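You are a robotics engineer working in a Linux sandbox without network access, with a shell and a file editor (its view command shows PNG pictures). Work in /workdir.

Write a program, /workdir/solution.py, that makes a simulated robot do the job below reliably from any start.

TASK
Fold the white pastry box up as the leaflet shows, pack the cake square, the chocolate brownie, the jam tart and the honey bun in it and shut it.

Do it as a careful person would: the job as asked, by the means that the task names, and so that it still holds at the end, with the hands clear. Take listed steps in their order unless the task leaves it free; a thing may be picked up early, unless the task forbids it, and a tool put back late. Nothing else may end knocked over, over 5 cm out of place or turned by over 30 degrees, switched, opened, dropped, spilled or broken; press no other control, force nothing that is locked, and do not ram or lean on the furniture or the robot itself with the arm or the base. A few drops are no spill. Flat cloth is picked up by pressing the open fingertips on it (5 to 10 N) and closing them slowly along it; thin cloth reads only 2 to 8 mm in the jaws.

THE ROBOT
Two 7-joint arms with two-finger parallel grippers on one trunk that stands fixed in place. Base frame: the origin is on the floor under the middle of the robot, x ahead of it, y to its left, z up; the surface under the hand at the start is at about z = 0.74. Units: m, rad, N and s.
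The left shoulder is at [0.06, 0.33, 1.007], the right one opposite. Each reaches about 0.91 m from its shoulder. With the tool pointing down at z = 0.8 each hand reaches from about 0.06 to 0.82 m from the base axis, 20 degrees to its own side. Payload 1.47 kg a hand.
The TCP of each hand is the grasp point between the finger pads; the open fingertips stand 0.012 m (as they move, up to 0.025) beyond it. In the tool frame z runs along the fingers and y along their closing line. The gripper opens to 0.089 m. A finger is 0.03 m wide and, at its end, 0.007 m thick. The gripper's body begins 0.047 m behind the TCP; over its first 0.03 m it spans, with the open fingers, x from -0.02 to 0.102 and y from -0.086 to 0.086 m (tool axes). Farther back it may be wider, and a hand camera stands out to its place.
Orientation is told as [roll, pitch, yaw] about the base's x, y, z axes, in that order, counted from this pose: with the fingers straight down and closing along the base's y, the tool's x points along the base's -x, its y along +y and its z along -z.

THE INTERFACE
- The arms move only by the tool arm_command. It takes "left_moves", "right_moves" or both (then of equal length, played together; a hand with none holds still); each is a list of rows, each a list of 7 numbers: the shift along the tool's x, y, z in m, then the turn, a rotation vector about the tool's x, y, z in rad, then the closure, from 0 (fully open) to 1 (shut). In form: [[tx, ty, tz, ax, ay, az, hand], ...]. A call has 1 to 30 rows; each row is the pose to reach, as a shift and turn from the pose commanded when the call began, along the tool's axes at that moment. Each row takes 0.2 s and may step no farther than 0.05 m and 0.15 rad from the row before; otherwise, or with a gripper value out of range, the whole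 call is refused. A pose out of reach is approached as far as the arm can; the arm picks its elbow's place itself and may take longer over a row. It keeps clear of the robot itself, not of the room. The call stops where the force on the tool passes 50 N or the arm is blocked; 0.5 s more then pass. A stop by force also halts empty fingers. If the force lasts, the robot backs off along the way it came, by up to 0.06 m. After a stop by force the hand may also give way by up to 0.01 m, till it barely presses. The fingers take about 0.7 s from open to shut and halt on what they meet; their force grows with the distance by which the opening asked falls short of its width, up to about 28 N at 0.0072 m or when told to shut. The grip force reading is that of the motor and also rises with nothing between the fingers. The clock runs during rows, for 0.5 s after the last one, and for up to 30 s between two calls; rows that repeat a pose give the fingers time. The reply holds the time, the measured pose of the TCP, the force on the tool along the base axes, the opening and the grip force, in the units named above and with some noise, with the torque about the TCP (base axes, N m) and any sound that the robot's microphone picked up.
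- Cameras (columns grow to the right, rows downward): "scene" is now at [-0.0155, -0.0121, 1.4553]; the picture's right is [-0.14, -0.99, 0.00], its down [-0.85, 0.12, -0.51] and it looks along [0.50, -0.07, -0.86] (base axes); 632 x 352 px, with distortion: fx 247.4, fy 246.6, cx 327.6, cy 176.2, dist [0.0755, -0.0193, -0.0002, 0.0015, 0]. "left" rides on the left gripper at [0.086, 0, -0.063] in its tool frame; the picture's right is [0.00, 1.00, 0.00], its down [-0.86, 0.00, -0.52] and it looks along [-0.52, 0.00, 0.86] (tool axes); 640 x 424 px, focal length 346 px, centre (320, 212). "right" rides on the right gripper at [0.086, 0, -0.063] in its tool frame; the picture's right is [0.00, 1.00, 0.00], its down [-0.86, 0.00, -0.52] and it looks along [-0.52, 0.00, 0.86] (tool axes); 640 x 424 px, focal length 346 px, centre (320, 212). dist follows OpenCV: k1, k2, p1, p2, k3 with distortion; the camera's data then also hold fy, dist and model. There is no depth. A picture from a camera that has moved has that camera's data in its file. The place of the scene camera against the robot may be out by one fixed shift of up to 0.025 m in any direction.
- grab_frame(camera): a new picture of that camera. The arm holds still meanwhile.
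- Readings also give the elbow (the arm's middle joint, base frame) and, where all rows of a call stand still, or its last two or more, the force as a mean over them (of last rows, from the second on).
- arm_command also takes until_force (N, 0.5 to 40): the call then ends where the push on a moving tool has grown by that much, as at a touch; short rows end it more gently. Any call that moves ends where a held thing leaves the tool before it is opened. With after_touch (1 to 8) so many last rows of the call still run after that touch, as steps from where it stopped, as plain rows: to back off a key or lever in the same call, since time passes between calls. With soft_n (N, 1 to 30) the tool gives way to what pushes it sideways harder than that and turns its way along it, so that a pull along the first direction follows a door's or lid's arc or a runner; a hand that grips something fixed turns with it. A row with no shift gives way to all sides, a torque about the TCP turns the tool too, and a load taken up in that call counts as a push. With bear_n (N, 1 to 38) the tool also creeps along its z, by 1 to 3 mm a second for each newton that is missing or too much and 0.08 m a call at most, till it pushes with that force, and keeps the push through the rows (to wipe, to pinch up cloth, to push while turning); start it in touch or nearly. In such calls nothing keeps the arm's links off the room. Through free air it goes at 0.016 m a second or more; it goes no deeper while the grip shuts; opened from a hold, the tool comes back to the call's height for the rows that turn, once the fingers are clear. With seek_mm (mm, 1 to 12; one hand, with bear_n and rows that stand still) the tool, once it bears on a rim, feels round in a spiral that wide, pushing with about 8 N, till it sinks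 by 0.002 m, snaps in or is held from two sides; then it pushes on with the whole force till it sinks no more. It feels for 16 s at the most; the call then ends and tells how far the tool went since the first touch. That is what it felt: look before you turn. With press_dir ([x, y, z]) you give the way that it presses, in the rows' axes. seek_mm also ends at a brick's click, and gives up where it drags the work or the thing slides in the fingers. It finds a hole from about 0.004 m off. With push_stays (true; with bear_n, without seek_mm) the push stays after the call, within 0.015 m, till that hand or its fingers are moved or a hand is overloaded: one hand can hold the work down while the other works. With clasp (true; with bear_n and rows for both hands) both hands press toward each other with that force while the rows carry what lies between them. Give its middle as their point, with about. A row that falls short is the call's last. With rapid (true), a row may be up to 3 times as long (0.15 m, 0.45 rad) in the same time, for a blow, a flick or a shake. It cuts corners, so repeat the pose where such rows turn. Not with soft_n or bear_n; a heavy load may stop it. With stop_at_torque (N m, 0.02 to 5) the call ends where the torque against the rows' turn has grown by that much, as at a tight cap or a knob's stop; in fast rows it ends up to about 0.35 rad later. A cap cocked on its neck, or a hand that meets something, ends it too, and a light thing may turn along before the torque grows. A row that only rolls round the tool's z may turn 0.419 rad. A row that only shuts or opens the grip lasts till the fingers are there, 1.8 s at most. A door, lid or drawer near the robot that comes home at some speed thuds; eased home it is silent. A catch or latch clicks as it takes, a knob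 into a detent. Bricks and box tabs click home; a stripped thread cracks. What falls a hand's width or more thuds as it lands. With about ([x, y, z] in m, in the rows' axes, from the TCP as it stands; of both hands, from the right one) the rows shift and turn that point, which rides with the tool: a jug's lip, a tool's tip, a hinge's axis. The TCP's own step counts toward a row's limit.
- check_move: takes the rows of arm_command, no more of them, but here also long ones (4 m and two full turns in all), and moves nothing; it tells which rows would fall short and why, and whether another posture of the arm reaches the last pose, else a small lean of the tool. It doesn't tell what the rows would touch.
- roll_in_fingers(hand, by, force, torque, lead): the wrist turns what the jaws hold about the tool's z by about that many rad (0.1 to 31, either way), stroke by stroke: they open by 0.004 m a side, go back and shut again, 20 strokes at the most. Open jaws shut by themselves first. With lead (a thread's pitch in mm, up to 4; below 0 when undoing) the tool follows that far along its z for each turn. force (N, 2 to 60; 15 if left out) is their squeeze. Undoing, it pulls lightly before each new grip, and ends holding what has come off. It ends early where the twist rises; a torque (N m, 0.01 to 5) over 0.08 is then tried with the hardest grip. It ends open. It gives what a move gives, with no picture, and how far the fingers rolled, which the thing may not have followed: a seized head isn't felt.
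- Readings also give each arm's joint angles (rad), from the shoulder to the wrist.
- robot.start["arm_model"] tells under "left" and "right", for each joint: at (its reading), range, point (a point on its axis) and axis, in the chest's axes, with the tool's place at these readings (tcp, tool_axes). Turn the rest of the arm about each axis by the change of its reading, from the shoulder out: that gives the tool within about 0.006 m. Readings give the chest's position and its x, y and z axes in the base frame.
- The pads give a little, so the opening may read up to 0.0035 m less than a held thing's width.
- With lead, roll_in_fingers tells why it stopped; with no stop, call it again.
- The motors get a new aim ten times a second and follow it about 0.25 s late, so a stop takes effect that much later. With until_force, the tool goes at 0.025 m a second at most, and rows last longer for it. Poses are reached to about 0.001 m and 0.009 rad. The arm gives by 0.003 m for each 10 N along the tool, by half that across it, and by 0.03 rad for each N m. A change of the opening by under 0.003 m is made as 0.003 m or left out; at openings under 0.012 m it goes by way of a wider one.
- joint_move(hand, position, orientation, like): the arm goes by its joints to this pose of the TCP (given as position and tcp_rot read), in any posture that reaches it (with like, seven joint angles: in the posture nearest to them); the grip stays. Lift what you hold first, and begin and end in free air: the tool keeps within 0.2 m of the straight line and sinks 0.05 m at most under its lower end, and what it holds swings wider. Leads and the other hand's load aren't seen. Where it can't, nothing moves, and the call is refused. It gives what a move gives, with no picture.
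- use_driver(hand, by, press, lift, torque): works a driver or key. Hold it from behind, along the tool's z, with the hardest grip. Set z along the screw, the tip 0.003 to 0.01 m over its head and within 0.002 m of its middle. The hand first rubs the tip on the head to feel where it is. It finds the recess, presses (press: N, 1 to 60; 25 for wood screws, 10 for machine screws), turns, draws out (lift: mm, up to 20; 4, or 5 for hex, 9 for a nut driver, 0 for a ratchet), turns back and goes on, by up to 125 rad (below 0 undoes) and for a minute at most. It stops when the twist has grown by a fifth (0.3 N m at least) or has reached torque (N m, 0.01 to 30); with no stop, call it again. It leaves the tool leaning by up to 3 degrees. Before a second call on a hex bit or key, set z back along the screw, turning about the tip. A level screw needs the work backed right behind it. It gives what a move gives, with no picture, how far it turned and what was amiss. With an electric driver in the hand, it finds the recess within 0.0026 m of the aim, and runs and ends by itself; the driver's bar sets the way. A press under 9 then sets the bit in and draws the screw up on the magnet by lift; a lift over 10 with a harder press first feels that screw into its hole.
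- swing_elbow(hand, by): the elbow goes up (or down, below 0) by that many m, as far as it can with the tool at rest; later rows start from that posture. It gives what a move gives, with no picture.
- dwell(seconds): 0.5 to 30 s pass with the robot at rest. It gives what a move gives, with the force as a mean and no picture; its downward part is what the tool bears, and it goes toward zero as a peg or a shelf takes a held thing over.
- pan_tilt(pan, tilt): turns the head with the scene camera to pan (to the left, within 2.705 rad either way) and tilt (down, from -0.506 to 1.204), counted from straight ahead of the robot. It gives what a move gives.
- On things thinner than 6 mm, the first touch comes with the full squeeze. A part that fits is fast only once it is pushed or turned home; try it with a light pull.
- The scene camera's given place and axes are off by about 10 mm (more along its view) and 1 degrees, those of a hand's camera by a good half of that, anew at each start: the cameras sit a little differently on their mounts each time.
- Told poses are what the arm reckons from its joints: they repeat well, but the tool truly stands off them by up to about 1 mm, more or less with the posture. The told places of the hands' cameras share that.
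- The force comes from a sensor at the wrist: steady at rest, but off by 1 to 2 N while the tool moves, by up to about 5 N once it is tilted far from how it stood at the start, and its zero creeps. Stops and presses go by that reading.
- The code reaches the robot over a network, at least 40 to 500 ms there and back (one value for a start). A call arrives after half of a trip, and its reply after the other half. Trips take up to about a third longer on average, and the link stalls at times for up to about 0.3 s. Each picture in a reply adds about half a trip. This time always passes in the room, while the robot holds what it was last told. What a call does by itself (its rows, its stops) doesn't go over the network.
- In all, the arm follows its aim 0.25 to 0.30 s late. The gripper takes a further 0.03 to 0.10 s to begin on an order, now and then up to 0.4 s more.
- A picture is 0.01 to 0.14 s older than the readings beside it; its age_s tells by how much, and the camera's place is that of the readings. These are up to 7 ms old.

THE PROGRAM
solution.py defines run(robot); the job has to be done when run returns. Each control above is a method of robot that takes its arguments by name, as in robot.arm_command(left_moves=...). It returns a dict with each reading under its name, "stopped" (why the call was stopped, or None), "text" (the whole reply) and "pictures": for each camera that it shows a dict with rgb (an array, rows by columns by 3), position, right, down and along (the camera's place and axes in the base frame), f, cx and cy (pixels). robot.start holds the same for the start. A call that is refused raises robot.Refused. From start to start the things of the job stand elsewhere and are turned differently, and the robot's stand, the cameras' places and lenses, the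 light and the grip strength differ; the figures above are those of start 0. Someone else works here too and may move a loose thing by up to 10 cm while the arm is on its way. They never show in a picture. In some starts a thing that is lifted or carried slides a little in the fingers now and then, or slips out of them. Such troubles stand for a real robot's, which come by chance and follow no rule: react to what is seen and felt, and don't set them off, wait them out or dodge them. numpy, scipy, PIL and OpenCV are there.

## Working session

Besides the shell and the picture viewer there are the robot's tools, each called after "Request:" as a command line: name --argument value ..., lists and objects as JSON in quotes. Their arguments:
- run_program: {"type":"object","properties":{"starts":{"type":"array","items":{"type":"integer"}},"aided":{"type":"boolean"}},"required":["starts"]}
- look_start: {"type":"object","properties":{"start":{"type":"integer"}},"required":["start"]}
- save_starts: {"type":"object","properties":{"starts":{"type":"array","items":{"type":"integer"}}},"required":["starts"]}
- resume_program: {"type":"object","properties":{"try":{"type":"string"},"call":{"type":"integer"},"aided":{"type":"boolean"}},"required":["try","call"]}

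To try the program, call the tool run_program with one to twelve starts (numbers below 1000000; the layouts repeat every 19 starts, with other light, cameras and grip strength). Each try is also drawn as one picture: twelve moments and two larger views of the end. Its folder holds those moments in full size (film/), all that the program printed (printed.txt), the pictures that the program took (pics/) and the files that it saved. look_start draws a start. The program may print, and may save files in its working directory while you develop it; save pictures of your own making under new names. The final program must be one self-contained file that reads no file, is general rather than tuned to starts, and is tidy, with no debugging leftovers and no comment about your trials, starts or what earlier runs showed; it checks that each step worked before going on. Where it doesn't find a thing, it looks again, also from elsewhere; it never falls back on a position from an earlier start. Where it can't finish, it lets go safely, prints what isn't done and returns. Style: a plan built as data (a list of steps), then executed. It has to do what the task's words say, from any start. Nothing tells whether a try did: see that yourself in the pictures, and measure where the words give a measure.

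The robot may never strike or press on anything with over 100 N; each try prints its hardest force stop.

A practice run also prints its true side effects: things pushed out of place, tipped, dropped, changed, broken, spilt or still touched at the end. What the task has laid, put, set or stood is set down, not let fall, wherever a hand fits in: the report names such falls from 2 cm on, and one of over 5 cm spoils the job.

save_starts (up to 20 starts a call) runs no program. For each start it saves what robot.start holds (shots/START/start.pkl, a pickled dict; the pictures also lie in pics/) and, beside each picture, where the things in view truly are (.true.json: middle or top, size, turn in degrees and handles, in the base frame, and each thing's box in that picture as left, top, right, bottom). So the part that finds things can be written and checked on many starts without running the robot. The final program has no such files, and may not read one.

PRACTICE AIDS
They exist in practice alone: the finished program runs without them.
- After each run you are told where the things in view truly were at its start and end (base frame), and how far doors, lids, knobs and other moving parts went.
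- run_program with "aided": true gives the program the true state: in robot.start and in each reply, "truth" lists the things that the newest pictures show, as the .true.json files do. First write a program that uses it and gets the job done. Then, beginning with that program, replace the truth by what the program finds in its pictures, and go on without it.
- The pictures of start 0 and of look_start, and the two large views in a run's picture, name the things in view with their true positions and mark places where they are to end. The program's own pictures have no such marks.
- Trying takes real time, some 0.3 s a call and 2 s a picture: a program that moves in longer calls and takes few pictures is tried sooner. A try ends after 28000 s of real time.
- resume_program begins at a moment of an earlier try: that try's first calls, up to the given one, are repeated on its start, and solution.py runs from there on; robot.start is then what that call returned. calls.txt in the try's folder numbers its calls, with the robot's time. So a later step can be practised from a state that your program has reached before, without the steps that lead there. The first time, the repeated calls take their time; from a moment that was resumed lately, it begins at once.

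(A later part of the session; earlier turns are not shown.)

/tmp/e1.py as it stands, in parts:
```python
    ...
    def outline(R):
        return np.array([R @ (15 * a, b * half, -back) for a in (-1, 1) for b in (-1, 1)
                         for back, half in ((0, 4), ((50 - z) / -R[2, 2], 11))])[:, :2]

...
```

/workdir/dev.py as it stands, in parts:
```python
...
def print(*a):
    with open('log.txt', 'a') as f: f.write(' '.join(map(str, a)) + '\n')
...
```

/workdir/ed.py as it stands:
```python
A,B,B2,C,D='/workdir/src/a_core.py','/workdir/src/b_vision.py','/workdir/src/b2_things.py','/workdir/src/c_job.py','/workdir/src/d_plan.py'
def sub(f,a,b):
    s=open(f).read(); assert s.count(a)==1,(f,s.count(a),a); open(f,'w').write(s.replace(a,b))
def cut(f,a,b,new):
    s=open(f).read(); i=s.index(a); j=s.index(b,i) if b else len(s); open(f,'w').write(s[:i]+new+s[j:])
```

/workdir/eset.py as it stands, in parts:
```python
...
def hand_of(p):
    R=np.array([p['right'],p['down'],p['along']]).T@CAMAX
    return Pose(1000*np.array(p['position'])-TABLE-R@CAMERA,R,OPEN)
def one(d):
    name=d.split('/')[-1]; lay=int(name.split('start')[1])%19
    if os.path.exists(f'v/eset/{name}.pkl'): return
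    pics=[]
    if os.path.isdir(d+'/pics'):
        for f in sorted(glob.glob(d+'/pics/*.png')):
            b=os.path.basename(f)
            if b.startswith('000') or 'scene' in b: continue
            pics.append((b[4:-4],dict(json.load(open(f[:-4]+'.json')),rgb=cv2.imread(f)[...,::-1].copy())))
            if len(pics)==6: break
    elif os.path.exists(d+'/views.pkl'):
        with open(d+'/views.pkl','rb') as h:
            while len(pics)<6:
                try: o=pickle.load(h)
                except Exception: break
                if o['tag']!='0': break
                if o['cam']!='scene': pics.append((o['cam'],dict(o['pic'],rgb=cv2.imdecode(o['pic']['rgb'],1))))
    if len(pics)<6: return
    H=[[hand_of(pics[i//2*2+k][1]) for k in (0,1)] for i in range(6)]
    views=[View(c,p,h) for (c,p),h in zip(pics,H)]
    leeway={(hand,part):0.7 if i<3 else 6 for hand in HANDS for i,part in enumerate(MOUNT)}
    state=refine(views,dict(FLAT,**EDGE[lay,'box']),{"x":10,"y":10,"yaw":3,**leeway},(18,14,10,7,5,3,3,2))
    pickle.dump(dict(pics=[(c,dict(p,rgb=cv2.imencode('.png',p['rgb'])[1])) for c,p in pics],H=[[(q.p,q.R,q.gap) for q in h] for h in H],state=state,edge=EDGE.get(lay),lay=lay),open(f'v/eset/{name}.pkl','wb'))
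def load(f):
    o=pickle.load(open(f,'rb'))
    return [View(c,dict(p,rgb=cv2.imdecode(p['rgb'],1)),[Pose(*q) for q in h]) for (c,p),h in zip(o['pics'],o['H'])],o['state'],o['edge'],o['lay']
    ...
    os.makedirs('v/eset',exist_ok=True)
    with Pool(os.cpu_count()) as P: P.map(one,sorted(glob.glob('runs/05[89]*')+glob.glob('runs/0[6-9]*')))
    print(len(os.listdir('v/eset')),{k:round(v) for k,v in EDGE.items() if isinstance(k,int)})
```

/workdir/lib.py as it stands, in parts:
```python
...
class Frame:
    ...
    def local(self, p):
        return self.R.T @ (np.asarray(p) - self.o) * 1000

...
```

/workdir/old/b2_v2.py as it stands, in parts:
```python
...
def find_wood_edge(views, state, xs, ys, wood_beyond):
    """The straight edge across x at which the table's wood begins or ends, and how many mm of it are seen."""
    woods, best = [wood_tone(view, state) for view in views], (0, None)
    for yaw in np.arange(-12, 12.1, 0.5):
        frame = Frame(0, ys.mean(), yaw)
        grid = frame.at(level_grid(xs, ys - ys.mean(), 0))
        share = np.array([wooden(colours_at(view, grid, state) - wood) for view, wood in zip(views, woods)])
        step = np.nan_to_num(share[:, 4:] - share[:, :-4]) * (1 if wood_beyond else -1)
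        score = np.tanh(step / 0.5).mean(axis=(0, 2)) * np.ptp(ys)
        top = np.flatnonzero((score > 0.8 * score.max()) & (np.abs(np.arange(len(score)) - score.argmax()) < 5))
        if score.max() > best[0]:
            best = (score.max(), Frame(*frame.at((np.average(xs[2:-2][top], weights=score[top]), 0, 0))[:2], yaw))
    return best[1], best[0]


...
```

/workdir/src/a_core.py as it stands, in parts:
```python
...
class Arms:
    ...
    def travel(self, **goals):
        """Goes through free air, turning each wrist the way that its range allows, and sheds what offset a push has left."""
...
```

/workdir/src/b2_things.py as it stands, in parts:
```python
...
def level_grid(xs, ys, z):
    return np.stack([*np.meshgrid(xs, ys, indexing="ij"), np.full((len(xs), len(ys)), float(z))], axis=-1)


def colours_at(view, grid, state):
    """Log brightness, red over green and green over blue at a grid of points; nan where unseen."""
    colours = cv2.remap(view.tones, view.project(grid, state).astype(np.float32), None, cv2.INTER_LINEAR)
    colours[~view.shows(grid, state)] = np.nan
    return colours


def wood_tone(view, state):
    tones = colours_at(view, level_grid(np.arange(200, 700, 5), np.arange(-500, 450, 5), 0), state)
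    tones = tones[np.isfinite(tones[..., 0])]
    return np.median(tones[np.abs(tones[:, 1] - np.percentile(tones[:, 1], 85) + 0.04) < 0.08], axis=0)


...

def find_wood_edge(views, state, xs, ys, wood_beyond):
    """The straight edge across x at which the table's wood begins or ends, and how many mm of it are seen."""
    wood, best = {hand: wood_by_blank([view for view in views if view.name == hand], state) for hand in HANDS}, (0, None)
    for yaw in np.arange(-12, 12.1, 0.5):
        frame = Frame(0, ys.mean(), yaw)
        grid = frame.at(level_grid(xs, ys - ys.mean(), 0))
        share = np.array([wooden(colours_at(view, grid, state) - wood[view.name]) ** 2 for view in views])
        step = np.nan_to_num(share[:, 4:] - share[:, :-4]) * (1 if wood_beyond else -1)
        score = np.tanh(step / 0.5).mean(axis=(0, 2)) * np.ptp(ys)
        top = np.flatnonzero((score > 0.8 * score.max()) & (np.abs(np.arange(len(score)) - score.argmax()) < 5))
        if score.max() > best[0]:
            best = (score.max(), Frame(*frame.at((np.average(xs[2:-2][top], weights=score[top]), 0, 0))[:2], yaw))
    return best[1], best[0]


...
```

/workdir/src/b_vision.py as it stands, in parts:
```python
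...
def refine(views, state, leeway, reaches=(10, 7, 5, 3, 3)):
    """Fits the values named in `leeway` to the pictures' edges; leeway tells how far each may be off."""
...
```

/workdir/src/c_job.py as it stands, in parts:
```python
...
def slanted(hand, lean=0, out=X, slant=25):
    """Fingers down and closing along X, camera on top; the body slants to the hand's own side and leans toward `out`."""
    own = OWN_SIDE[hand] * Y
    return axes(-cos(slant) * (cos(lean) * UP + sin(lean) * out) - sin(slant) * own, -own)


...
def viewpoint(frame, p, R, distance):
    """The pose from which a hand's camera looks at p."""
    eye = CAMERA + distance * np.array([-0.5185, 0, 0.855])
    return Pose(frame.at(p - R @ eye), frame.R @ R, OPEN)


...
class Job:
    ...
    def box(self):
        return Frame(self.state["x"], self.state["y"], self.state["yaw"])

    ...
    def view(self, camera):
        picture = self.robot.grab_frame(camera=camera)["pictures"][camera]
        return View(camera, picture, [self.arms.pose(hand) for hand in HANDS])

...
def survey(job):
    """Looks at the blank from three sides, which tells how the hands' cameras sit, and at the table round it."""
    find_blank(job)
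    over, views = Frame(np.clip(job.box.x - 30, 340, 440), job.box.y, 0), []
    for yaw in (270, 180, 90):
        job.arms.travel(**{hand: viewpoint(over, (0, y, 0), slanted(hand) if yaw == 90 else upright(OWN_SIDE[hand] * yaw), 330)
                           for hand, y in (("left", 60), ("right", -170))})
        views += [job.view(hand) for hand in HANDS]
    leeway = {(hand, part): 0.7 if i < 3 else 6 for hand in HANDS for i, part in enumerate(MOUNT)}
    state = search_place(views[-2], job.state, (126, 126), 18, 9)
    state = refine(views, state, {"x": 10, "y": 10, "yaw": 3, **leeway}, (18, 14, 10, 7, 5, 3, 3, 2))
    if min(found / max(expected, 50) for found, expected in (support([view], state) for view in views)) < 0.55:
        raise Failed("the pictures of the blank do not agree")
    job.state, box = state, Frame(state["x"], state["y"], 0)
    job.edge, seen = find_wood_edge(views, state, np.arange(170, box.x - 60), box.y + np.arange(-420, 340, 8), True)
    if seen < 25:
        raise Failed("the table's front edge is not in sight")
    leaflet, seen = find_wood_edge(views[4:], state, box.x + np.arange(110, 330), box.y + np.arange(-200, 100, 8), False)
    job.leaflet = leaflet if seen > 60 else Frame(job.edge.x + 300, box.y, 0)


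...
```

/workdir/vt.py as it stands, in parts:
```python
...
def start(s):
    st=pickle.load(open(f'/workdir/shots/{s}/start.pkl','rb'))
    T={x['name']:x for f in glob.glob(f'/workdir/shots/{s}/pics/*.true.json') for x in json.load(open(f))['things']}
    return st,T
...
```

```bash
cd /workdir && cp old/b2_v2.py src/b2_things.py && cat > e_.py <<'E'
from ed import *
sub(B2,'''def wood_tone(view, state):
    tones = colours_at(view, level_grid(np.arange(200, 700, 5), np.arange(-500, 450, 5), 0), state)
''','''WORK_AREA = level_grid(np.arange(200, 700, 5), np.arange(-500, 450, 5), 0)


def wood_tone(view, state, points=WORK_AREA):
    tones = colours_at(view, points, state)
''')
sub(B2,'''def find_wood_edge(''','''def beside_blank(state, points):
    x, y, _ = np.moveaxis(Frame(state["x"], state["y"], state["yaw"]).local(points), -1, 0)
    return (abs(x) > 137) | (y > 200) | (y < -345) | (abs(x) > 88) & ((y > 142) | (y < -305))


def find_wood_edge(''')
sub(B2,'''    woods, best = [wood_tone(view, state) for view in views], (0, None)
''','''    around = level_grid(state["x"] + np.arange(-60, 200, 5), state["y"] + np.arange(-400, 400, 5), 0)
    woods, best = [wood_tone(view, state, around[beside_blank(state, around)][None]) for view in views], (0, None)
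''')
sub(B2,'''        step = np.nan_to_num(share''','''        share[:, ~beside_blank(state, grid)] = np.nan
        step = np.nan_to_num(share''')
sub(C,'''    job.edge, seen = find_wood_edge(views, state, np.arange(170, box.x - 60), box.y + np.arange(-420, 340, 8), True)
''','''    job.arms.travel(left=viewpoint(over, (20, 300, 0), slanted("left"), 400))
    job.edge, seen = find_wood_edge(views + [job.view("left")], state, np.arange(170, box.x - 60),
                                    box.y + np.arange(-420, 440, 8), True)
''')
E
python3 e_.py; rm -r v/eset; python3 - <<'E'
s=open('eset.py').read()
s=s.replace("len(pics)==6","len(pics)==7").replace("while len(pics)<6","while len(pics)<7").replace("o['tag']!='0'","o['tag'] not in '01'").replace("if len(pics)<6","if len(pics)<7")
s=s.replace("for i in range(6)]\n","for i in range(6)]+[[hand_of(pics[6][1]),hand_of(pics[5][1])]]\n").replace("state=refine(views,","state=refine(views[:6],").replace("glob.glob('runs/05[89]*')+","glob.glob('runs/058*')+")
open('eset.py','w').write(s)
E
cat > etest.py <<'E'
from eset import *
TRUE={1:255,4:205,13:205,15:305,16:205,17:205}
def t(f):
    views,state,edge,lay=load(f); edge=edge or TRUE[lay]; s=f'{f[7:-4]} L{lay}'; ys=state['y']+np.arange(-420,440,8); F=find_wood_edge
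    e,seen=F(views,state,np.arange(170,state['x']-60),ys,True)
    false=max(F(views,state,xs,ys,True)[1] for xs in (np.arange(170,edge-10),np.arange(edge+12,max(edge+20,state['x']-60))))
    l,ls=F(views[4:6],state,state['x']+np.arange(110,330),state['y']+np.arange(-200,100,8),False)
    print(s+f' | err {e.x-edge:+.1f} {e.yaw:+.1f} seen {seen:.0f}/{false:.0f} leaf {l.x:.0f} {l.yaw:+.1f} {ls:.0f}',flush=True)
for f in sorted(glob.glob('v/eset/'+(sys.argv[1] if sys.argv[1:] else '')+'*')): t(f)
E
export OMP_NUM_THREADS=1; timeout 200 python3 eset.py >/dev/null; timeout 370 python3 etest.py
```

```text
058_start16 L16 | err +2.0 +0.0 seen 305/52 leaf 540 +3.0 171
058_start17 L17 | err +3.0 +0.0 seen 234/45 leaf 550 +4.0 157
058_start6 L6 | err -1.0 -0.5 seen 93/41 leaf 513 -7.5 133
058_start7 L7 | err +2.0 +0.0 seen 279/50 leaf 654 -5.5 155
066_start1 L1 | err +3.5 +0.0 seen 166/39 leaf 602 +3.0 135
066_start2 L2 | err +3.0 +0.0 seen 190/49 leaf 596 -3.5 129
066_start3 L3 | err +2.0 +0.0 seen 243/38 leaf 598 -3.5 184
066_start4 L4 | err +1.5 +0.0 seen 261/41 leaf 565 -0.5 166
066_start5 L5 | err +0.9 +0.5 seen 306/61 leaf 561 -3.5 159
066_start6 L6 | err +1.0 +0.0 seen 94/37 leaf 513 -7.5 134
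072_start10 L10 | err +1.5 +0.0 seen 171/35 leaf 563 -2.0 159
072_start11 L11 | err +2.0 +0.0 seen 254/63 leaf 600 +1.5 140
072_start13 L13 | err +2.0 +0.5 seen 193/35 leaf 575 -3.0 96
072_start14 L14 | err +2.0 +0.0 seen 172/40 leaf 600 +3.5 180
072_start15 L15 | err +1.0 +0.5 seen 310/58 leaf 667 +0.0 166
072_start18 L18 | err +1.0 +0.5 seen 294/48 leaf 644 -4.0 205
072_start8 L8 | err +1.5 +0.0 seen 105/32 leaf 619 +1.0 133
072_start9 L9 | err +1.5 +0.0 seen 143/33 leaf 601 -2.5 105
074_start20 L1 | err +1.1 +0.0 seen 249/43 leaf 603 +3.5 118
074_start23 L4 | err +2.0 +0.0 seen 202/31 leaf 563 -0.5 117
074_start24 L5 | err +1.0 +0.0 seen 302/60 leaf 562 -4.0 159
074_start25 L6 | err +0.5 +0.0 seen 61/25 leaf 512 -7.0 162
074_start30 L11 | err +2.5 +0.0 seen 180/43 leaf 603 +2.5 141
074_start33 L14 | err +0.5 +0.5 seen 171/32 leaf 602 +4.0 151
074_start34 L15 | err +3.0 +0.0 seen 291/45 leaf 667 -0.5 172
074_start36 L17 | err +1.0 +0.0 seen 299/63 leaf 549 +3.5 132
082_start112 L17 | err +1.0 +0.0 seen 285/55 leaf 549 +4.0 151
082_start113 L18 | err +1.5 +0.0 seen 291/49 leaf 642 -4.5 186
082_start114 L0 | err +1.5 +0.0 seen 121/39 leaf 596 +2.0 180
082_start115 L1 | err +1.5 +0.0 seen 229/32 leaf 602 +1.5 90
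082_start116 L2 | err +1.0 +0.5 seen 196/31 leaf 596 -5.0 131
082_start117 L3 | err +1.0 +0.0 seen 237/34 leaf 600 -3.0 170
082_start118 L4 | err +1.0 +0.0 seen 260/31 leaf 565 -0.5 134
082_start119 L5 | err +2.0 +0.0 seen 327/56 leaf 560 -3.5 171
082_start120 L6 | err -0.0 -0.5 seen 77/35 leaf 512 -7.5 153
082_start121 L7 | err +1.5 +0.0 seen 278/49 leaf 651 -6.0 130
082_start122 L8 | err +1.1 +0.0 seen 105/33 leaf 619 +0.0 111
082_start123 L9 | err +0.5 +0.0 seen 177/31 leaf 605 -3.0 155
```

```bash
cd /workdir && cat > e_.py <<'E'
from ed import *
sub(B2,'''def beside_blank(state, points):
''','''def beside_blank(state, points):
    """Which points lie a little outside the flat blank's outline."""
''')
E
python3 e_.py
cat > cl.py <<'E'
import sys,glob
for r in sys.argv[1:]:
    L=[l.split() for l in open(glob.glob(f'/workdir/runs/{r}*')[0]+'/calls.txt')]; t=0; s=r+'\n'; new=True
    for n,tt,_,k,*_ in L:
        d=float(tt)-t; t=float(tt)
        if k=='grab_frame':
            if not new: s+='\n' if int(n)<200 or int(n)>255 else ' | '
            new=True; continue
        s+=(f'{n}: ' if new else '')+f'{d:.1f}'+('J' if k=='joint_move' else '')+' '; new=False
    print(s)
E
python3 cl.py 082_start119 082_start113 082_start118
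```

```text
082_start119
2: 9.1 1.4 
6: 3.4 
9: 3.3 
12: 4.7 
14: 4.3 4.6J 
18: 1.8 1.5 3.4 1.5 1.4 
25: 1.9 1.8 1.5 1.8 3.9 2.1 3.2 3.3 4.3 1.6 
37: 3.5 1.3 1.6 1.7 6.4 3.5 1.4 1.5 
47: 2.1 1.7 1.8 2.1 3.7 3.2 2.3 1.3 1.9 
58: 2.6 1.5 1.8 2.4 4.6 3.2 2.1 1.3 1.5 
69: 2.5 5.5 1.5 1.8 1.1 3.8 3.1 2.3 1.3 5.6 
81: 2.6 5.6 1.6 1.7 1.1 3.8 3.1 2.3 1.5 6.1 
93: 2.3 2.1 2.4 3.2 4.1 2.8 
101: 4.2 6.4 1.5 1.8 4.9 1.7 1.5 2.2 2.7 3.8 5.5 
114: 6.3 1.1 2.6 1.7 1.4 3.2 1.6 2.1 3.9 0.9 1.1 1.2 1.9 1.5 1.5 2.2 1.3 1.8 1.9 2.3 3.0 2.3 1.4 5.5 1.8J 
141: 3.3 5.9 2.5 5.0 6.1 5.9 
149: 6.8 2.6 2.7 2.0 3.1 3.4 5.7 4.4 3.5 3.4 5.7 5.0 3.1 2.7 3.1 3.0 3.5 2.3 3.3 
170: 4.8 2.1 1.7 2.2 4.1 2.6 1.9 4.1 2.5 1.9 3.0 2.9 
184: 3.4 
186: 3.1 
188: 2.8 2.1 1.1 
192: 3.7 
194: 2.8 2.3 4.0 
198: 3.1 
200: 2.6  | 202: 2.2 1.5 1.0  | 206: 2.6  | 208: 1.7 2.1 1.6  | 212: 5.0  | 214: 2.2  | 216: 1.6 2.1 1.8  | 220: 3.6  | 222: 1.8 2.9 3.2  | 226: 4.3  | 228: 3.4  | 230: 3.6 1.6 0.9  | 234: 3.8  | 236: 2.9 2.1 2.4  | 240: 6.1 2.3 2.4 2.1 3.1  | 247: 3.8 1.7 5.6 1.7 2.2 1.5 1.5 2.6 1.7 1.9 1.3 3.4 2.1 2.9 1.7J 
264: 8.2 

082_start113
2: 9.4 1.5 
6: 3.2 
9: 3.4 
12: 5.7 
14: 4.0 4.3J 
18: 2.7 2.4 3.4 1.6 1.6 
25: 2.1 1.8 3.4 1.6 1.6 
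32: 2.6 1.8 1.7 1.8 3.8 2.3 3.4 3.5 4.8 1.8 
44: 3.0 1.5 1.7 1.9 6.4 2.8 1.4 1.7 
54: 2.5 1.6 1.8 2.2 3.9 3.3 2.2 1.6 2.2 
65: 2.3 1.8 1.8 1.7 3.8 2.9 2.4 2.5 2.9J 1.4 
77: 2.8 5.6 1.6 1.9 1.4 4.0 3.2 2.2 1.4 5.6 
89: 2.5 5.6 1.7 1.8 2.0 4.6 3.2 2.2 1.5 5.7 
101: 2.8 2.1 2.6 3.2 4.4 2.0 
109: 3.7 5.6 1.6 1.8 5.0 1.9 1.4 2.3 2.8 4.2 5.6 
122: 6.3 1.3 2.6 1.9 1.4 3.3 1.6 2.2 4.0 1.1 1.2 1.2 2.0 1.6 2.2 2.7 1.4 1.8 2.2 2.4 2.5 3.0 2.5 1.4 5.6 2.3J 
150: 3.6 5.8 2.5 5.1 5.8 6.0 
158: 7.0 2.7 2.4 2.0 3.3 3.3 5.9 4.2 3.6 3.4 6.0 4.3 2.4 2.8 3.4 3.0 3.8 2.4 3.4 
179: 4.0 2.1 1.8 1.4 4.2 3.5 1.9 4.3 2.6 1.8 2.4 3.2 2.8J 
194: 4.2 
196: 2.6 
198: 2.7 1.6 1.1  | 202: 5.6  | 204: 2.9 2.4 3.2  | 208: 4.6  | 210: 2.2  | 212: 2.5 1.6 1.0  | 216: 4.3  | 218: 1.9 2.2 1.6  | 222: 4.8  | 224: 1.5  | 226: 1.7 1.6 1.3  | 230: 4.3  | 232: 1.8 2.3 3.3  | 236: 4.7  | 238: 3.0  | 240: 3.4 1.6 1.2  | 244: 5.0  | 246: 2.5 2.3 1.8  | 250: 7.0 2.4 2.2 2.1 3.2  | 257: 3.8 2.0 5.6 1.8 2.3 1.6 1.6 2.6 1.9 1.2 2.2 1.4 4.2 1.5 3.0 1.7J 
275: 9.0 

082_start118
2: 9.3 1.6 
6: 3.3 
9: 3.5 
12: 5.3 
14: 4.3 5.3J 
18: 2.3 1.7 4.6 1.7 1.6 2.0J 
26: 2.0 1.7 3.5 1.7 1.8 
33: 3.0 1.9 1.7 2.0 4.2 2.3 4.1 3.5 4.3 7.8 3.2 5.2J 2.2 
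48: 3.6 1.7 1.7 2.0 6.5 3.7 1.6 1.9 
58: 2.3 2.5 1.9 2.4 3.9 3.3 2.5 1.6 3.0 
69: 2.2 1.7 2.0 1.8 3.9 3.0 2.5 2.4 2.2J 1.5 
81: 2.7 5.7 1.7 1.9 1.4 3.9 3.3 2.5 1.5 5.7 
93: 2.7 5.7 1.7 2.0 1.5 3.9 3.3 2.4 1.5 5.7 2.1J 
106: 3.0 2.1 2.7 3.3 4.7 2.9 
114: 3.8 6.5 1.7 1.9 5.2 1.9 1.5 2.4 2.9 4.7 5.8 
127: 6.7 1.3 2.7 1.9 1.7 3.3 1.8 2.3 4.4 2.1 1.1 1.3 1.4 1.7 1.7 1.7 2.8 1.5 2.0 2.1 2.7 3.9 2.5 1.5 5.7 2.0J 
155: 3.6 6.0 2.6 5.1 6.3 6.0 
163: 7.2 2.8 2.9 2.1 3.3 3.4 6.0 4.5 3.9 3.4 5.9 4.6 2.6 2.8 3.3 3.1 3.9 2.5 3.3 
184: 5.2 2.2 1.9 1.5 4.3 3.5 2.7 4.3 2.8 2.0 2.4 4.0 
198: 4.4 
200: 2.9  | 202: 2.9 1.7 2.1 1.1  | 207: 5.9  | 209: 3.5 2.4 3.3  | 213: 4.4  | 215: 2.6  | 217: 2.6 1.7 1.2  | 221: 3.0  | 223: 2.0 2.3 1.7  | 227: 5.5  | 229: 1.6  | 231: 1.9 1.7 1.2  | 235: 4.4  | 237: 2.0 2.4 3.3  | 241: 4.1  | 243: 2.9  | 245: 4.1 1.9 1.1 1.1  | 250: 4.8  | 252: 3.7 2.3 1.7  | 256: 6.3 2.5 2.3 2.2 3.4 
263: 3.8 1.9 5.8 1.9 2.3 1.5 1.7 2.7 2.0 1.9 1.5 3.5 1.5 3.1 2.6J 
280: 6.8 
```

```bash
cd /workdir && cat > solution.py <<'E'
def run(robot):
    print(" | ".join(l for l in robot.start["text"].split("\n") if not l.startswith(("chest","head")))[:1500])
    robot.grab_frame(camera="scene")
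E
cp solution.py peek.py
```

```text
(no output)
```

Request:
resume_program --try "082_start113" --call 70

```text
start 113: the program ran to its end; ended at 145 s after 1 calls; force stops 1, the hardest at 50 N; side effects: bake box is still touched; bake box left side is still touched; bake box left back ear is still touched; picture: runs/083_start113/film.png
truly, at the start (base frame, m): white pastry box middle [0.48, -0.14, 0.741], turned 177.0 degrees; cake square middle [0.537, 0.125, 0.752], turned 17.0 degrees; white pastry box inside top [0.48, -0.142, 0.743], turned 177.0 degrees; chocolate brownie middle [0.423, 0.221, 0.751], turned -24.0 degrees; jam tart middle [0.594, 0.251, 0.75], turned 78.0 degrees; honey bun middle [0.501, 0.304, 0.752], turned -173.0 degrees; box leaflet middle [0.741, -0.19, 0.873], turned -95.0 degrees; white pastry box left side middle [0.586, -0.146, 0.741], turned to 0.0 degrees (shut 90.0, open 0.0); white pastry box left back ear middle [0.58, -0.257, 0.741], turned to 0.0 degrees (shut 90.0, open 0.0); white pastry box back wall middle [0.474, -0.251, 0.741], turned to -0.0 degrees (shut 90.0, open 0.0); white pastry box left front ear middle [0.593, -0.034, 0.741], turned to -0.0 degrees (shut 90.0, open 0.0); white pastry box left lid wing middle [0.563, -0.366, 0.741], turned to 0.0 degrees (shut 90.0, open 0.0); white pastry box front wall middle [0.487, -0.029, 0.741], turned to -0.0 degrees (shut 90.0, open 0.0); white pastry box lid middle [0.468, -0.357, 0.741], turned to 0.0 degrees (shut 90.0, open 0.0); white pastry box right side middle [0.374, -0.134, 0.741], turned to 0.0 degrees (shut 90.0, open 0.0); white pastry box right back ear middle [0.368, -0.244, 0.741], turned to 0.0 degrees (shut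 90.0, open 0.0)
truly, at the end (base frame, m): white pastry box middle [0.431, -0.141, 0.742], turned 178.0 degrees; cake square middle [0.537, 0.125, 0.752], turned 17.0 degrees; white pastry box inside top [0.431, -0.143, 0.743], turned 178.0 degrees; chocolate brownie middle [0.423, 0.221, 0.751], turned -24.0 degrees; jam tart middle [0.594, 0.251, 0.75], turned 78.0 degrees; honey bun middle [0.501, 0.304, 0.752], turned -173.0 degrees; white pastry box left back ear middle [0.507, -0.2, 0.766], turned to 172.0 degrees (shut 90.0, open 0.0); white pastry box front wall middle [0.435, -0.03, 0.742], turned to 0.2 degrees (shut 90.0, open 0.0); white pastry box left side middle [0.513, -0.145, 0.766], turned to 89.5 degrees (shut 90.0, open 0.0); white pastry box wall top middle [0.437, -0.002, 0.742], turned to -0.0 degrees (shut 90.0, open 0.0); white pastry box right side middle [0.342, -0.138, 0.765], turned to 72.8 degrees (shut 90.0, open 0.0); white pastry box back wall middle [0.427, -0.253, 0.743], turned to 2.5 degrees (shut 90.0, open 0.0); white pastry box right front ear middle [0.346, -0.026, 0.765], turned to -1.1 degrees (shut 90.0, open 0.0); white pastry box left front ear middle [0.518, -0.032, 0.766], turned to -0.9 degrees (shut 90.0, open 0.0); white pastry box inner wall middle [0.438, 0.025, 0.742], turned to -0.0 degrees (shut 90.0, open 0.0); white pastry box right back ear middle [0.366, -0.221, 0.773], turned to 93.2 degrees (shut 90.0, open 0.0)
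truly, parts that move: white pastry box left side turns from 90 (shut) to 0 (open) degrees: 0 at the start, 0 to 141.4 on the way, 89.5 at the end; white pastry box left back ear turns from 90 (shut) to 0 (open) degrees: 0 at the start, -14.2 to 172 on the way, 172 at the end; white pastry box back wall turns from 90 (shut) to 0 (open) degrees: -0 at the start, -0 to 22.9 on the way, 2.5 at the end; white pastry box left front ear turns from 90 (shut) to 0 (open) degrees: -0 at the start, -14.2 to 0.2 on the way, -0.9 at the end; white pastry box left lid wing turns from 90 (shut) to 0 (open) degrees: 0 at the start, 0 to 1.4 on the way, 1.4 at the end; white pastry box front wall turns from 90 (shut) to 0 (open) degrees: -0 at the start, -0 to 1.1 on the way, 0.2 at the end; white pastry box lid turns from 90 (shut) to 0 (open) degrees: 0 at the start, -1.8 to 0 on the way, -0.8 at the end; white pastry box right side turns from 90 (shut) to 0 (open) degrees: 0 at the start, 0 to 137.1 on the way, 72.8 at the end
time: 144.3 | left_position: [0.4271, -0.0892, 0.7714] | left_tcp_rot: [-0.003, 0.438, 1.55] | left_contact_force: [-0.2, 0.6, 1.1] | left_moment: [0.0, 0.0, 0.0] | left_finger_gap: 0.0 | left_gripper_force: 21.0 | left_joint angles: [0.665, 0.478, 0.164, 2.117, 0.791, 0.328, -1.518] | left_elbow: [0.1969, 0.212, 1.2431] | right_position: [0.5083, -0.2121, 0.7883] | right_tcp_rot: [-0.004, 0.436, -1.581] | right_contact_force: [-0.3, -1.0, 0.6] | right_moment: [-0.07, -0.05, 0.01] | right_finger_gap: 0.0085 | right_gripper_force: 26.9 | right_joint angles: [2.231, -0.529, -2.129, 2.328, -0.014, 0.499, -1.518] | right_elbow: [0.2011, -0.4381, 1.2462] | right joints allow a turn about the tool's z of: [5.061, -2.269] | stops so far: 1, the hardest at 50 N | stopped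 in row 11 (left hand): the force on the tool passed its limit at 50 N (the readings are from after the stop); the commanded pose is now the measured one
```

Request:
resume_program --try "082_start118" --call 42

```text
start 118: the program ran to its end; ended at 99 s after 1 calls; force stops 0; side effects: none; picture: runs/084_start118/film.png
truly, at the start (base frame, m): white pastry box middle [0.393, -0.148, 0.741], turned 168.0 degrees; cake square middle [0.411, 0.146, 0.752], turned -46.0 degrees; white pastry box inside top [0.393, -0.15, 0.743], turned 168.0 degrees; chocolate brownie middle [0.524, 0.178, 0.751], turned -121.0 degrees; jam tart middle [0.329, 0.177, 0.75], turned 116.0 degrees; honey bun middle [0.257, 0.083, 0.752], turned 36.0 degrees; box leaflet middle [0.66, -0.187, 0.873], turned -91.0 degrees; white pastry box left back ear middle [0.473, -0.279, 0.741], turned to 0.0 degrees (shut 90.0, open 0.0); white pastry box left side middle [0.497, -0.171, 0.741], turned to 0.0 degrees (shut 90.0, open 0.0); t-shirt leaflet middle [0.689, 0.35, 0.873], turned -90.0 degrees; white pastry box left lid wing middle [0.44, -0.384, 0.741], turned to 0.0 degrees (shut 90.0, open 0.0); white pastry box left front ear middle [0.521, -0.061, 0.741], turned to -0.0 degrees (shut 90.0, open 0.0); white pastry box back wall middle [0.369, -0.257, 0.741], turned to -0.0 degrees (shut 90.0, open 0.0); folded yellow t-shirt middle [0.36, 0.451, 0.77], turned -89.0 degrees; white pastry box inner wall middle [0.429, 0.015, 0.741], turned to 0.0 degrees (shut 90.0, open 0.0); folded pink t-shirt middle [0.366, 0.457, 0.75], turned -91.0 degrees
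truly, at the end (base frame, m): white pastry box middle [0.327, -0.151, 0.741], turned 179.0 degrees; cake square middle [0.411, 0.146, 0.752], turned -46.0 degrees; white pastry box inside top [0.327, -0.153, 0.743], turned 179.0 degrees; chocolate brownie middle [0.524, 0.178, 0.751], turned -121.0 degrees; jam tart middle [0.329, 0.177, 0.75], turned 116.0 degrees; honey bun middle [0.257, 0.083, 0.752], turned 36.0 degrees; white pastry box right front ear middle [0.24, -0.037, 0.765], turned to -1.1 degrees (shut 90.0, open 0.0); white pastry box right side middle [0.239, -0.15, 0.765], turned to 74.6 degrees (shut 90.0, open 0.0); white pastry box front wall middle [0.329, -0.04, 0.742], turned to 0.0 degrees (shut 90.0, open 0.0); white pastry box lid middle [0.324, -0.368, 0.749], turned to -1.4 degrees (shut 90.0, open 0.0); white pastry box wall top middle [0.329, -0.012, 0.742], turned to 0.0 degrees (shut 90.0, open 0.0); white pastry box left lid wing middle [0.42, -0.373, 0.75], turned to 1.4 degrees (shut 90.0, open 0.0); white pastry box left back ear middle [0.429, -0.263, 0.753], turned to 0.3 degrees (shut 90.0, open 0.0); white pastry box back wall middle [0.326, -0.262, 0.743], turned to 4.3 degrees (shut 90.0, open 0.0); white pastry box inner wall middle [0.33, 0.016, 0.742], turned to 0.0 degrees (shut 90.0, open 0.0); white pastry box left front ear middle [0.432, -0.04, 0.753], turned to 0.1 degrees (shut 90.0, open 0.0)
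truly, parts that move: white pastry box left back ear turns from 90 (shut) to 0 (open) degrees: 0 at the start, 0 to 0.4 on the way, 0.3 at the end; white pastry box left side turns from 90 (shut) to 0 (open) degrees: 0 at the start, 0 to 56 on the way, 27.9 at the end; white pastry box left lid wing turns from 90 (shut) to 0 (open) degrees: 0 at the start, 0 to 1.4 on the way, 1.4 at the end; white pastry box left front ear turns from 90 (shut) to 0 (open) degrees: -0 at the start, -0 to 0.1 on the way, 0.1 at the end; white pastry box back wall turns from 90 (shut) to 0 (open) degrees: -0 at the start, -0 to 26.3 on the way, 4.3 at the end; white pastry box inner wall turns from 90 (shut) to 0 (open) degrees: 0 at the start, 0 to 0 on the way, 0 at the end; white pastry box lid turns from 90 (shut) to 0 (open) degrees: 0 at the start, -1.4 to 0 on the way, -1.4 at the end; white pastry box right front ear turns from 90 (shut) to 0 (open) degrees: -0 at the start, -3.8 to -0 on the way, -1.1 at the end
time: 98.4 | left_position: [0.2953, -0.0773, 0.9177] | left_tcp_rot: [-0.002, 0.003, -2.641] | left_contact_force: [0.2, 0.0, -0.1] | left_moment: [-0.02, 0.01, 0.01] | left_finger_gap: 0.0707 | left_gripper_force: 0.2 | left_joint angles: [1.361, 0.607, -0.506, 1.415, -2.843, -1.196, -1.819] | left_elbow: [0.1279, 0.135, 1.2209] | right_position: [0.3655, -0.3209, 0.9291] | right_tcp_rot: [-0.093, 0.438, -1.613] | right_contact_force: [-0.2, -0.2, -0.2] | right_moment: [0.04, -0.02, -0.02] | right_finger_gap: 0.0595 | right_gripper_force: 0.1 | right_joint angles: [0.51, -0.525, -0.71, 2.571, 0.106, 1.117, -1.71] | right_elbow: [-0.021, -0.415, 1.28] | left joints allow a turn about the tool's z of: [1.396, -5.411] | right joints allow a turn about the tool's z of: [5.061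, -2.443]
```

```bash
cd /workdir && cat mk && ./mk final && cp solution.py final_v3.py && wc solution.py && python -c "import ast;ast.parse(open('solution.py').read())" && diff final_v2.py final_v3.py
```

```text
#!/usr/bin/env python3
# mk [final] | mk dev [from=RUN:STEP] [to=N] [cheat=0/1]
import sys,glob,pickle,base64,py_compile
a=dict(x.split('=') for x in sys.argv[2:]); rd=lambda f:open('/workdir/src/'+f).read()
src=''.join(rd(f) for f in('a_core.py','b_vision.py','b2_things.py','c_job.py','d_plan.py'))
if sys.argv[1]=='dev':
    at,fr,saved=0,0,''
    if 'from' in a:
        run,step=a['from'].split(':'); d=glob.glob(f'/workdir/runs/{run}*')[0]
        with open(d+'/jobs.pkl','rb') as f:
            while True:
                at,fr,j=pickle.load(f)
                if fr==int(step): break
        saved=base64.b64encode(pickle.dumps(j)).decode(); print('resume',d.split('/')[-1],'call',at)
    src+=rd('dev.py')+f"AT,FROM,TO,CHEAT,SAVED={at},{fr},{a.get('to',99)},{a.get('cheat',1)},'{saved}'\n"+rd('dev2.py')+(rd(a['exp']) if 'exp' in a else '')
open('/workdir/solution.py','w').write(src); py_compile.compile('/workdir/solution.py',doraise=True)
 1576  9767 77007 solution.py
582,583c582,586
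< def wood_tone(view, state):
<     tones = colours_at(view, level_grid(np.arange(200, 700, 5), np.arange(-500, 450, 5), 0), state)
---
> WORK_AREA = level_grid(np.arange(200, 700, 5), np.arange(-500, 450, 5), 0)
> 
> 
> def wood_tone(view, state, points=WORK_AREA):
>     tones = colours_at(view, points, state)
592a596,601
> def beside_blank(state, points):
>     """Which points lie a little outside the flat blank's outline."""
>     x, y, _ = np.moveaxis(Frame(state["x"], state["y"], state["yaw"]).local(points), -1, 0)
>     return (abs(x) > 137) | (y > 200) | (y < -345) | (abs(x) > 88) & ((y > 142) | (y < -305))
> 
> 
595c604,605
<     woods, best = [wood_tone(view, state) for view in views], (0, None)
---
>     around = level_grid(state["x"] + np.arange(-60, 200, 5), state["y"] + np.arange(-400, 400, 5), 0)
>     woods, best = [wood_tone(view, state, around[beside_blank(state, around)][None]) for view in views], (0, None)
599a610
>         share[:, ~beside_blank(state, grid)] = np.nan
825c836,838
<     job.edge, seen = find_wood_edge(views, state, np.arange(170, box.x - 60), box.y + np.arange(-420, 340, 8), True)
---
>     job.arms.travel(left=viewpoint(over, (20, 300, 0), slanted("left"), 400))
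>     job.edge, seen = find_wood_edge(views + [job.view("left")], state, np.arange(170, box.x - 60),
>                                     box.y + np.arange(-420, 440, 8), True)
```

Request:
run_program --starts '[141,139,124,125,126,127,128,129,130,131,132,133]'

```text
start 141: the program ran to its end; ended at 555 s after 273 calls; force stops 0; side effects: none; picture: runs/085_start141/film.png
truly, at the start (base frame, m): white pastry box middle [0.368, -0.248, 0.741], turned 177.0 degrees; cake square middle [0.525, 0.1, 0.752], turned 12.0 degrees; white pastry box inside top [0.368, -0.249, 0.743], turned 177.0 degrees; chocolate brownie middle [0.486, 0.001, 0.751], turned -114.0 degrees; jam tart middle [0.541, 0.197, 0.75], turned -64.0 degrees; honey bun middle [0.401, 0.108, 0.752], turned 76.0 degrees; folded yellow t-shirt middle [0.41, 0.351, 0.77], turned -89.0 degrees; white pastry box inner wall middle [0.378, -0.081, 0.741], turned to 0.0 degrees (shut 90.0, open 0.0); folded pink t-shirt middle [0.416, 0.357, 0.75], turned -91.0 degrees; white pastry box wall top middle [0.376, -0.109, 0.741], turned to -0.0 degrees (shut 90.0, open 0.0); white pastry box front wall middle [0.375, -0.137, 0.741], turned to -0.0 degrees (shut 90.0, open 0.0); white pastry box left front ear middle [0.481, -0.142, 0.741], turned to -0.0 degrees (shut 90.0, open 0.0); white pastry box left side middle [0.474, -0.254, 0.741], turned to 0.0 degrees (shut 90.0, open 0.0); t-shirt leaflet middle [0.739, 0.25, 0.873], turned -90.0 degrees; white pastry box right front ear middle [0.269, -0.129, 0.741], turned to -0.0 degrees (shut 90.0, open 0.0); white pastry box right side middle [0.262, -0.242, 0.741], turned to -0.0 degrees (shut 90.0, open 0.0)
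truly, at the end (base frame, m): white pastry box inside top [0.419, 0.003, 0.743], turned 180.0 degrees; white pastry box wall top middle [0.419, 0.088, 0.791], turned to 89.2 degrees (shut 90.0, open 0.0); white pastry box lid middle [0.419, -0.003, 0.789], turned to 93.4 degrees (shut 90.0, open 0.0); white pastry box lid flap middle [0.419, 0.08, 0.768], turned to 86.3 degrees (shut 90.0, open 0.0); white pastry box inner wall middle [0.419, 0.084, 0.766], turned to 90.0 degrees (shut 90.0, open 0.0); white pastry box front wall middle [0.419, 0.091, 0.766], turned to 89.4 degrees (shut 90.0, open 0.0); white pastry box left lid wing middle [0.496, 0.0, 0.77], turned to 91.1 degrees (shut 90.0, open 0.0); white pastry box right lid wing middle [0.342, 0.0, 0.77], turned to 91.4 degrees (shut 90.0, open 0.0); white pastry box right side middle [0.338, 0.005, 0.766], turned to 91.2 degrees (shut 90.0, open 0.0); white pastry box left side middle [0.501, 0.004, 0.766], turned to 89.9 degrees (shut 90.0, open 0.0); white pastry box back wall middle [0.419, -0.083, 0.766], turned to 87.5 degrees (shut 90.0, open 0.0); folded yellow t-shirt middle [0.41, 0.351, 0.77], turned -89.0 degrees; folded pink t-shirt middle [0.416, 0.357, 0.75], turned -91.0 degrees; t-shirt leaflet middle [0.739, 0.25, 0.873], turned -90.0 degrees; box leaflet middle [0.716, -0.327, 0.873], turned -90.0 degrees
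truly, parts that move: white pastry box inner wall turns from 90 (shut) to 0 (open) degrees: 0 at the start, 0 to 110.2 on the way, 90 at the end; white pastry box wall top turns from 90 (shut) to 0 (open) degrees: -0 at the start, -0 to 98.1 on the way, 89.2 at the end; white pastry box front wall turns from 90 (shut) to 0 (open) degrees: -0 at the start, -0 to 92.7 on the way, 89.4 at the end; white pastry box left front ear turns from 90 (shut) to 0 (open) degrees: -0 at the start, -15.1 to 172 on the way, 89.6 at the end; white pastry box left side turns from 90 (shut) to 0 (open) degrees: 0 at the start, 0 to 141.8 on the way, 89.9 at the end; white pastry box right front ear turns from 90 (shut) to 0 (open) degrees: -0 at the start, -3 to 172 on the way, 89.6 at the end; white pastry box right side turns from 90 (shut) to 0 (open) degrees: -0 at the start, -0 to 136.8 on the way, 91.2 at the end; white pastry box lid turns from 90 (shut) to 0 (open) degrees: 0 at the start, -2 to 93.4 on the way, 93.4 at the end

start 139: the program ran to its end; ended at 576 s after 274 calls; force stops 0; side effects: none; picture: runs/085_start139/film.png
truly, at the start (base frame, m): white pastry box middle [0.318, -0.003, 0.741], turned 175.0 degrees; cake square middle [0.492, 0.188, 0.752], turned -11.0 degrees; white pastry box inside top [0.318, -0.005, 0.743], turned 175.0 degrees; chocolate brownie middle [0.542, 0.287, 0.751], turned 87.0 degrees; jam tart middle [0.471, 0.282, 0.75], turned -1.0 degrees; honey bun middle [0.364, 0.293, 0.752], turned -9.0 degrees; folded yellow t-shirt middle [0.36, 0.501, 0.77], turned -89.0 degrees; folded pink t-shirt middle [0.366, 0.507, 0.75], turned -91.0 degrees; white pastry box left side middle [0.424, -0.013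, 0.741], turned to -0.0 degrees (shut 90.0, open 0.0); white pastry box left front ear middle [0.434, 0.099, 0.741], turned to -0.0 degrees (shut 90.0, open 0.0); white pastry box front wall middle [0.328, 0.107, 0.741], turned to -0.0 degrees (shut 90.0, open 0.0); white pastry box wall top middle [0.331, 0.135, 0.741], turned to -0.0 degrees (shut 90.0, open 0.0); white pastry box inner wall middle [0.334, 0.162, 0.741], turned to 0.0 degrees (shut 90.0, open 0.0); white pastry box left back ear middle [0.413, -0.124, 0.741], turned to 0.0 degrees (shut 90.0, open 0.0); t-shirt leaflet middle [0.689, 0.4, 0.873], turned -90.0 degrees; white pastry box back wall middle [0.307, -0.114, 0.741], turned to -0.0 degrees (shut 90.0, open 0.0)
truly, at the end (base frame, m): white pastry box inside top [0.371, 0.005, 0.743], turned -180.0 degrees; white pastry box wall top middle [0.37, 0.091, 0.791], turned to 89.8 degrees (shut 90.0, open 0.0); white pastry box lid middle [0.371, 0.0, 0.789], turned to 93.3 degrees (shut 90.0, open 0.0); white pastry box lid flap middle [0.37, 0.082, 0.768], turned to 86.4 degrees (shut 90.0, open 0.0); white pastry box inner wall middle [0.37, 0.087, 0.766], turned to 89.4 degrees (shut 90.0, open 0.0); white pastry box front wall middle [0.37, 0.094, 0.766], turned to 89.4 degrees (shut 90.0, open 0.0); white pastry box right lid wing middle [0.294, 0.003, 0.77], turned to 91.3 degrees (shut 90.0, open 0.0); white pastry box left lid wing middle [0.447, 0.003, 0.77], turned to 91.2 degrees (shut 90.0, open 0.0); white pastry box right side middle [0.289, 0.007, 0.766], turned to 91.1 degrees (shut 90.0, open 0.0); white pastry box left side middle [0.452, 0.007, 0.766], turned to 89.7 degrees (shut 90.0, open 0.0); white pastry box back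 wall middle [0.371, -0.081, 0.766], turned to 87.5 degrees (shut 90.0, open 0.0); box leaflet middle [0.601, -0.193, 0.873], turned -97.0 degrees
truly, parts that move: white pastry box left side turns from 90 (shut) to 0 (open) degrees: -0 at the start, -0 to 141.7 on the way, 89.7 at the end; white pastry box left front ear turns from 90 (shut) to 0 (open) degrees: -0 at the start, -14.7 to 172 on the way, 89.6 at the end; white pastry box front wall turns from 90 (shut) to 0 (open) degrees: -0 at the start, -0 to 94.5 on the way, 89.4 at the end; white pastry box wall top turns from 90 (shut) to 0 (open) degrees: -0 at the start, -0 to 98.6 on the way, 89.8 at the end; white pastry box inner wall turns from 90 (shut) to 0 (open) degrees: 0 at the start, 0 to 110.4 on the way, 89.4 at the end; white pastry box left back ear turns from 90 (shut) to 0 (open) degrees: 0 at the start, -14.7 to 172 on the way, 89.4 at the end; white pastry box back wall turns from 90 (shut) to 0 (open) degrees: -0 at the start, -0 to 91.3 on the way, 87.5 at the end; white pastry box lid turns from 90 (shut) to 0 (open) degrees: 0 at the start, -3.6 to 93.3 on the way, 93.3 at the end

start 124: the program ran to its end; ended at 568 s after 284 calls; force stops 0; side effects: none; picture: runs/085_start124/film.png
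truly, at the start (base frame, m): white pastry box middle [0.362, -0.235, 0.741], turned 162.0 degrees; cake square middle [0.329, 0.038, 0.752], turned 21.0 degrees; white pastry box inside top [0.362, -0.237, 0.743], turned 162.0 degrees; chocolate brownie middle [0.521, 0.03, 0.751], turned 54.0 degrees; jam tart middle [0.416, 0.196, 0.75], turned 36.0 degrees; honey bun middle [0.244, 0.023, 0.752], turned 168.0 degrees; box leaflet middle [0.656, -0.318, 0.873], turned -91.0 degrees; white pastry box left side middle [0.463, -0.267, 0.741], turned to 0.0 degrees (shut 90.0, open 0.0); white pastry box left back ear middle [0.43, -0.373, 0.741], turned to 0.0 degrees (shut 90.0, open 0.0); white pastry box left front ear middle [0.497, -0.16, 0.741], turned to -0.0 degrees (shut 90.0, open 0.0); white pastry box left lid wing middle [0.387, -0.474, 0.741], turned to 0.0 degrees (shut 90.0, open 0.0); white pastry box back wall middle [0.329, -0.341, 0.741], turned to -0.0 degrees (shut 90.0, open 0.0); white pastry box inner wall middle [0.413, -0.076, 0.741], turned to 0.0 degrees (shut 90.0, open 0.0); white pastry box front wall middle [0.396, -0.129, 0.741], turned to -0.0 degrees (shut 90.0, open 0.0); t-shirt leaflet middle [0.689, 0.25, 0.873], turned -90.0 degrees; white pastry box wall top middle [0.404, -0.102, 0.741], turned to -0.0 degrees (shut 90.0, open 0.0)
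truly, at the end (base frame, m): white pastry box inside top [0.423, 0.005, 0.743], turned -179.0 degrees; white pastry box wall top middle [0.422, 0.09, 0.791], turned to 89.3 degrees (shut 90.0, open 0.0); white pastry box lid middle [0.423, 0.0, 0.79], turned to 93.1 degrees (shut 90.0, open 0.0); white pastry box lid flap middle [0.423, 0.082, 0.769], turned to 86.6 degrees (shut 90.0, open 0.0); white pastry box inner wall middle [0.423, 0.086, 0.766], turned to 89.8 degrees (shut 90.0, open 0.0); white pastry box front wall middle [0.422, 0.094, 0.766], turned to 89.4 degrees (shut 90.0, open 0.0); white pastry box right lid wing middle [0.347, 0.002, 0.771], turned to 91.2 degrees (shut 90.0, open 0.0); white pastry box left lid wing middle [0.5, 0.004, 0.771], turned to 91.0 degrees (shut 90.0, open 0.0); white pastry box right side middle [0.342, 0.006, 0.766], turned to 91.1 degrees (shut 90.0, open 0.0); white pastry box left side middle [0.505, 0.008, 0.766], turned to 90.1 degrees (shut 90.0, open 0.0); white pastry box back wall middle [0.424, -0.081, 0.766], turned to 87.4 degrees (shut 90.0, open 0.0); box leaflet middle [0.656, -0.318, 0.873], turned -91.0 degrees; t-shirt leaflet middle [0.689, 0.25, 0.873], turned -90.0 degrees; folded yellow t-shirt middle [0.36, 0.351, 0.77], turned -89.0 degrees; folded pink t-shirt middle [0.366, 0.356, 0.75], turned -91.0 degrees
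truly, parts that move: white pastry box left side turns from 90 (shut) to 0 (open) degrees: 0 at the start, 0 to 141.9 on the way, 90.1 at the end; white pastry box left back ear turns from 90 (shut) to 0 (open) degrees: 0 at the start, -15.5 to 172 on the way, 89.4 at the end; white pastry box left front ear turns from 90 (shut) to 0 (open) degrees: -0 at the start, -15.5 to 172 on the way, 89.6 at the end; white pastry box left lid wing turns from 90 (shut) to 0 (open) degrees: 0 at the start, 0 to 172 on the way, 91 at the end; white pastry box back wall turns from 90 (shut) to 0 (open) degrees: -0 at the start, -0 to 91.3 on the way, 87.4 at the end; white pastry box inner wall turns from 90 (shut) to 0 (open) degrees: 0 at the start, 0 to 110 on the way, 89.8 at the end; white pastry box front wall turns from 90 (shut) to 0 (open) degrees: -0 at the start, -0 to 93.4 on the way, 89.4 at the end; white pastry box wall top turns from 90 (shut) to 0 (open) degrees: -0 at the start, -0 to 98.2 on the way, 89.3 at the end

start 125: the program ran to its end; ended at 630 s after 274 calls; force stops 0; side effects: none; picture: runs/085_start125/film.png
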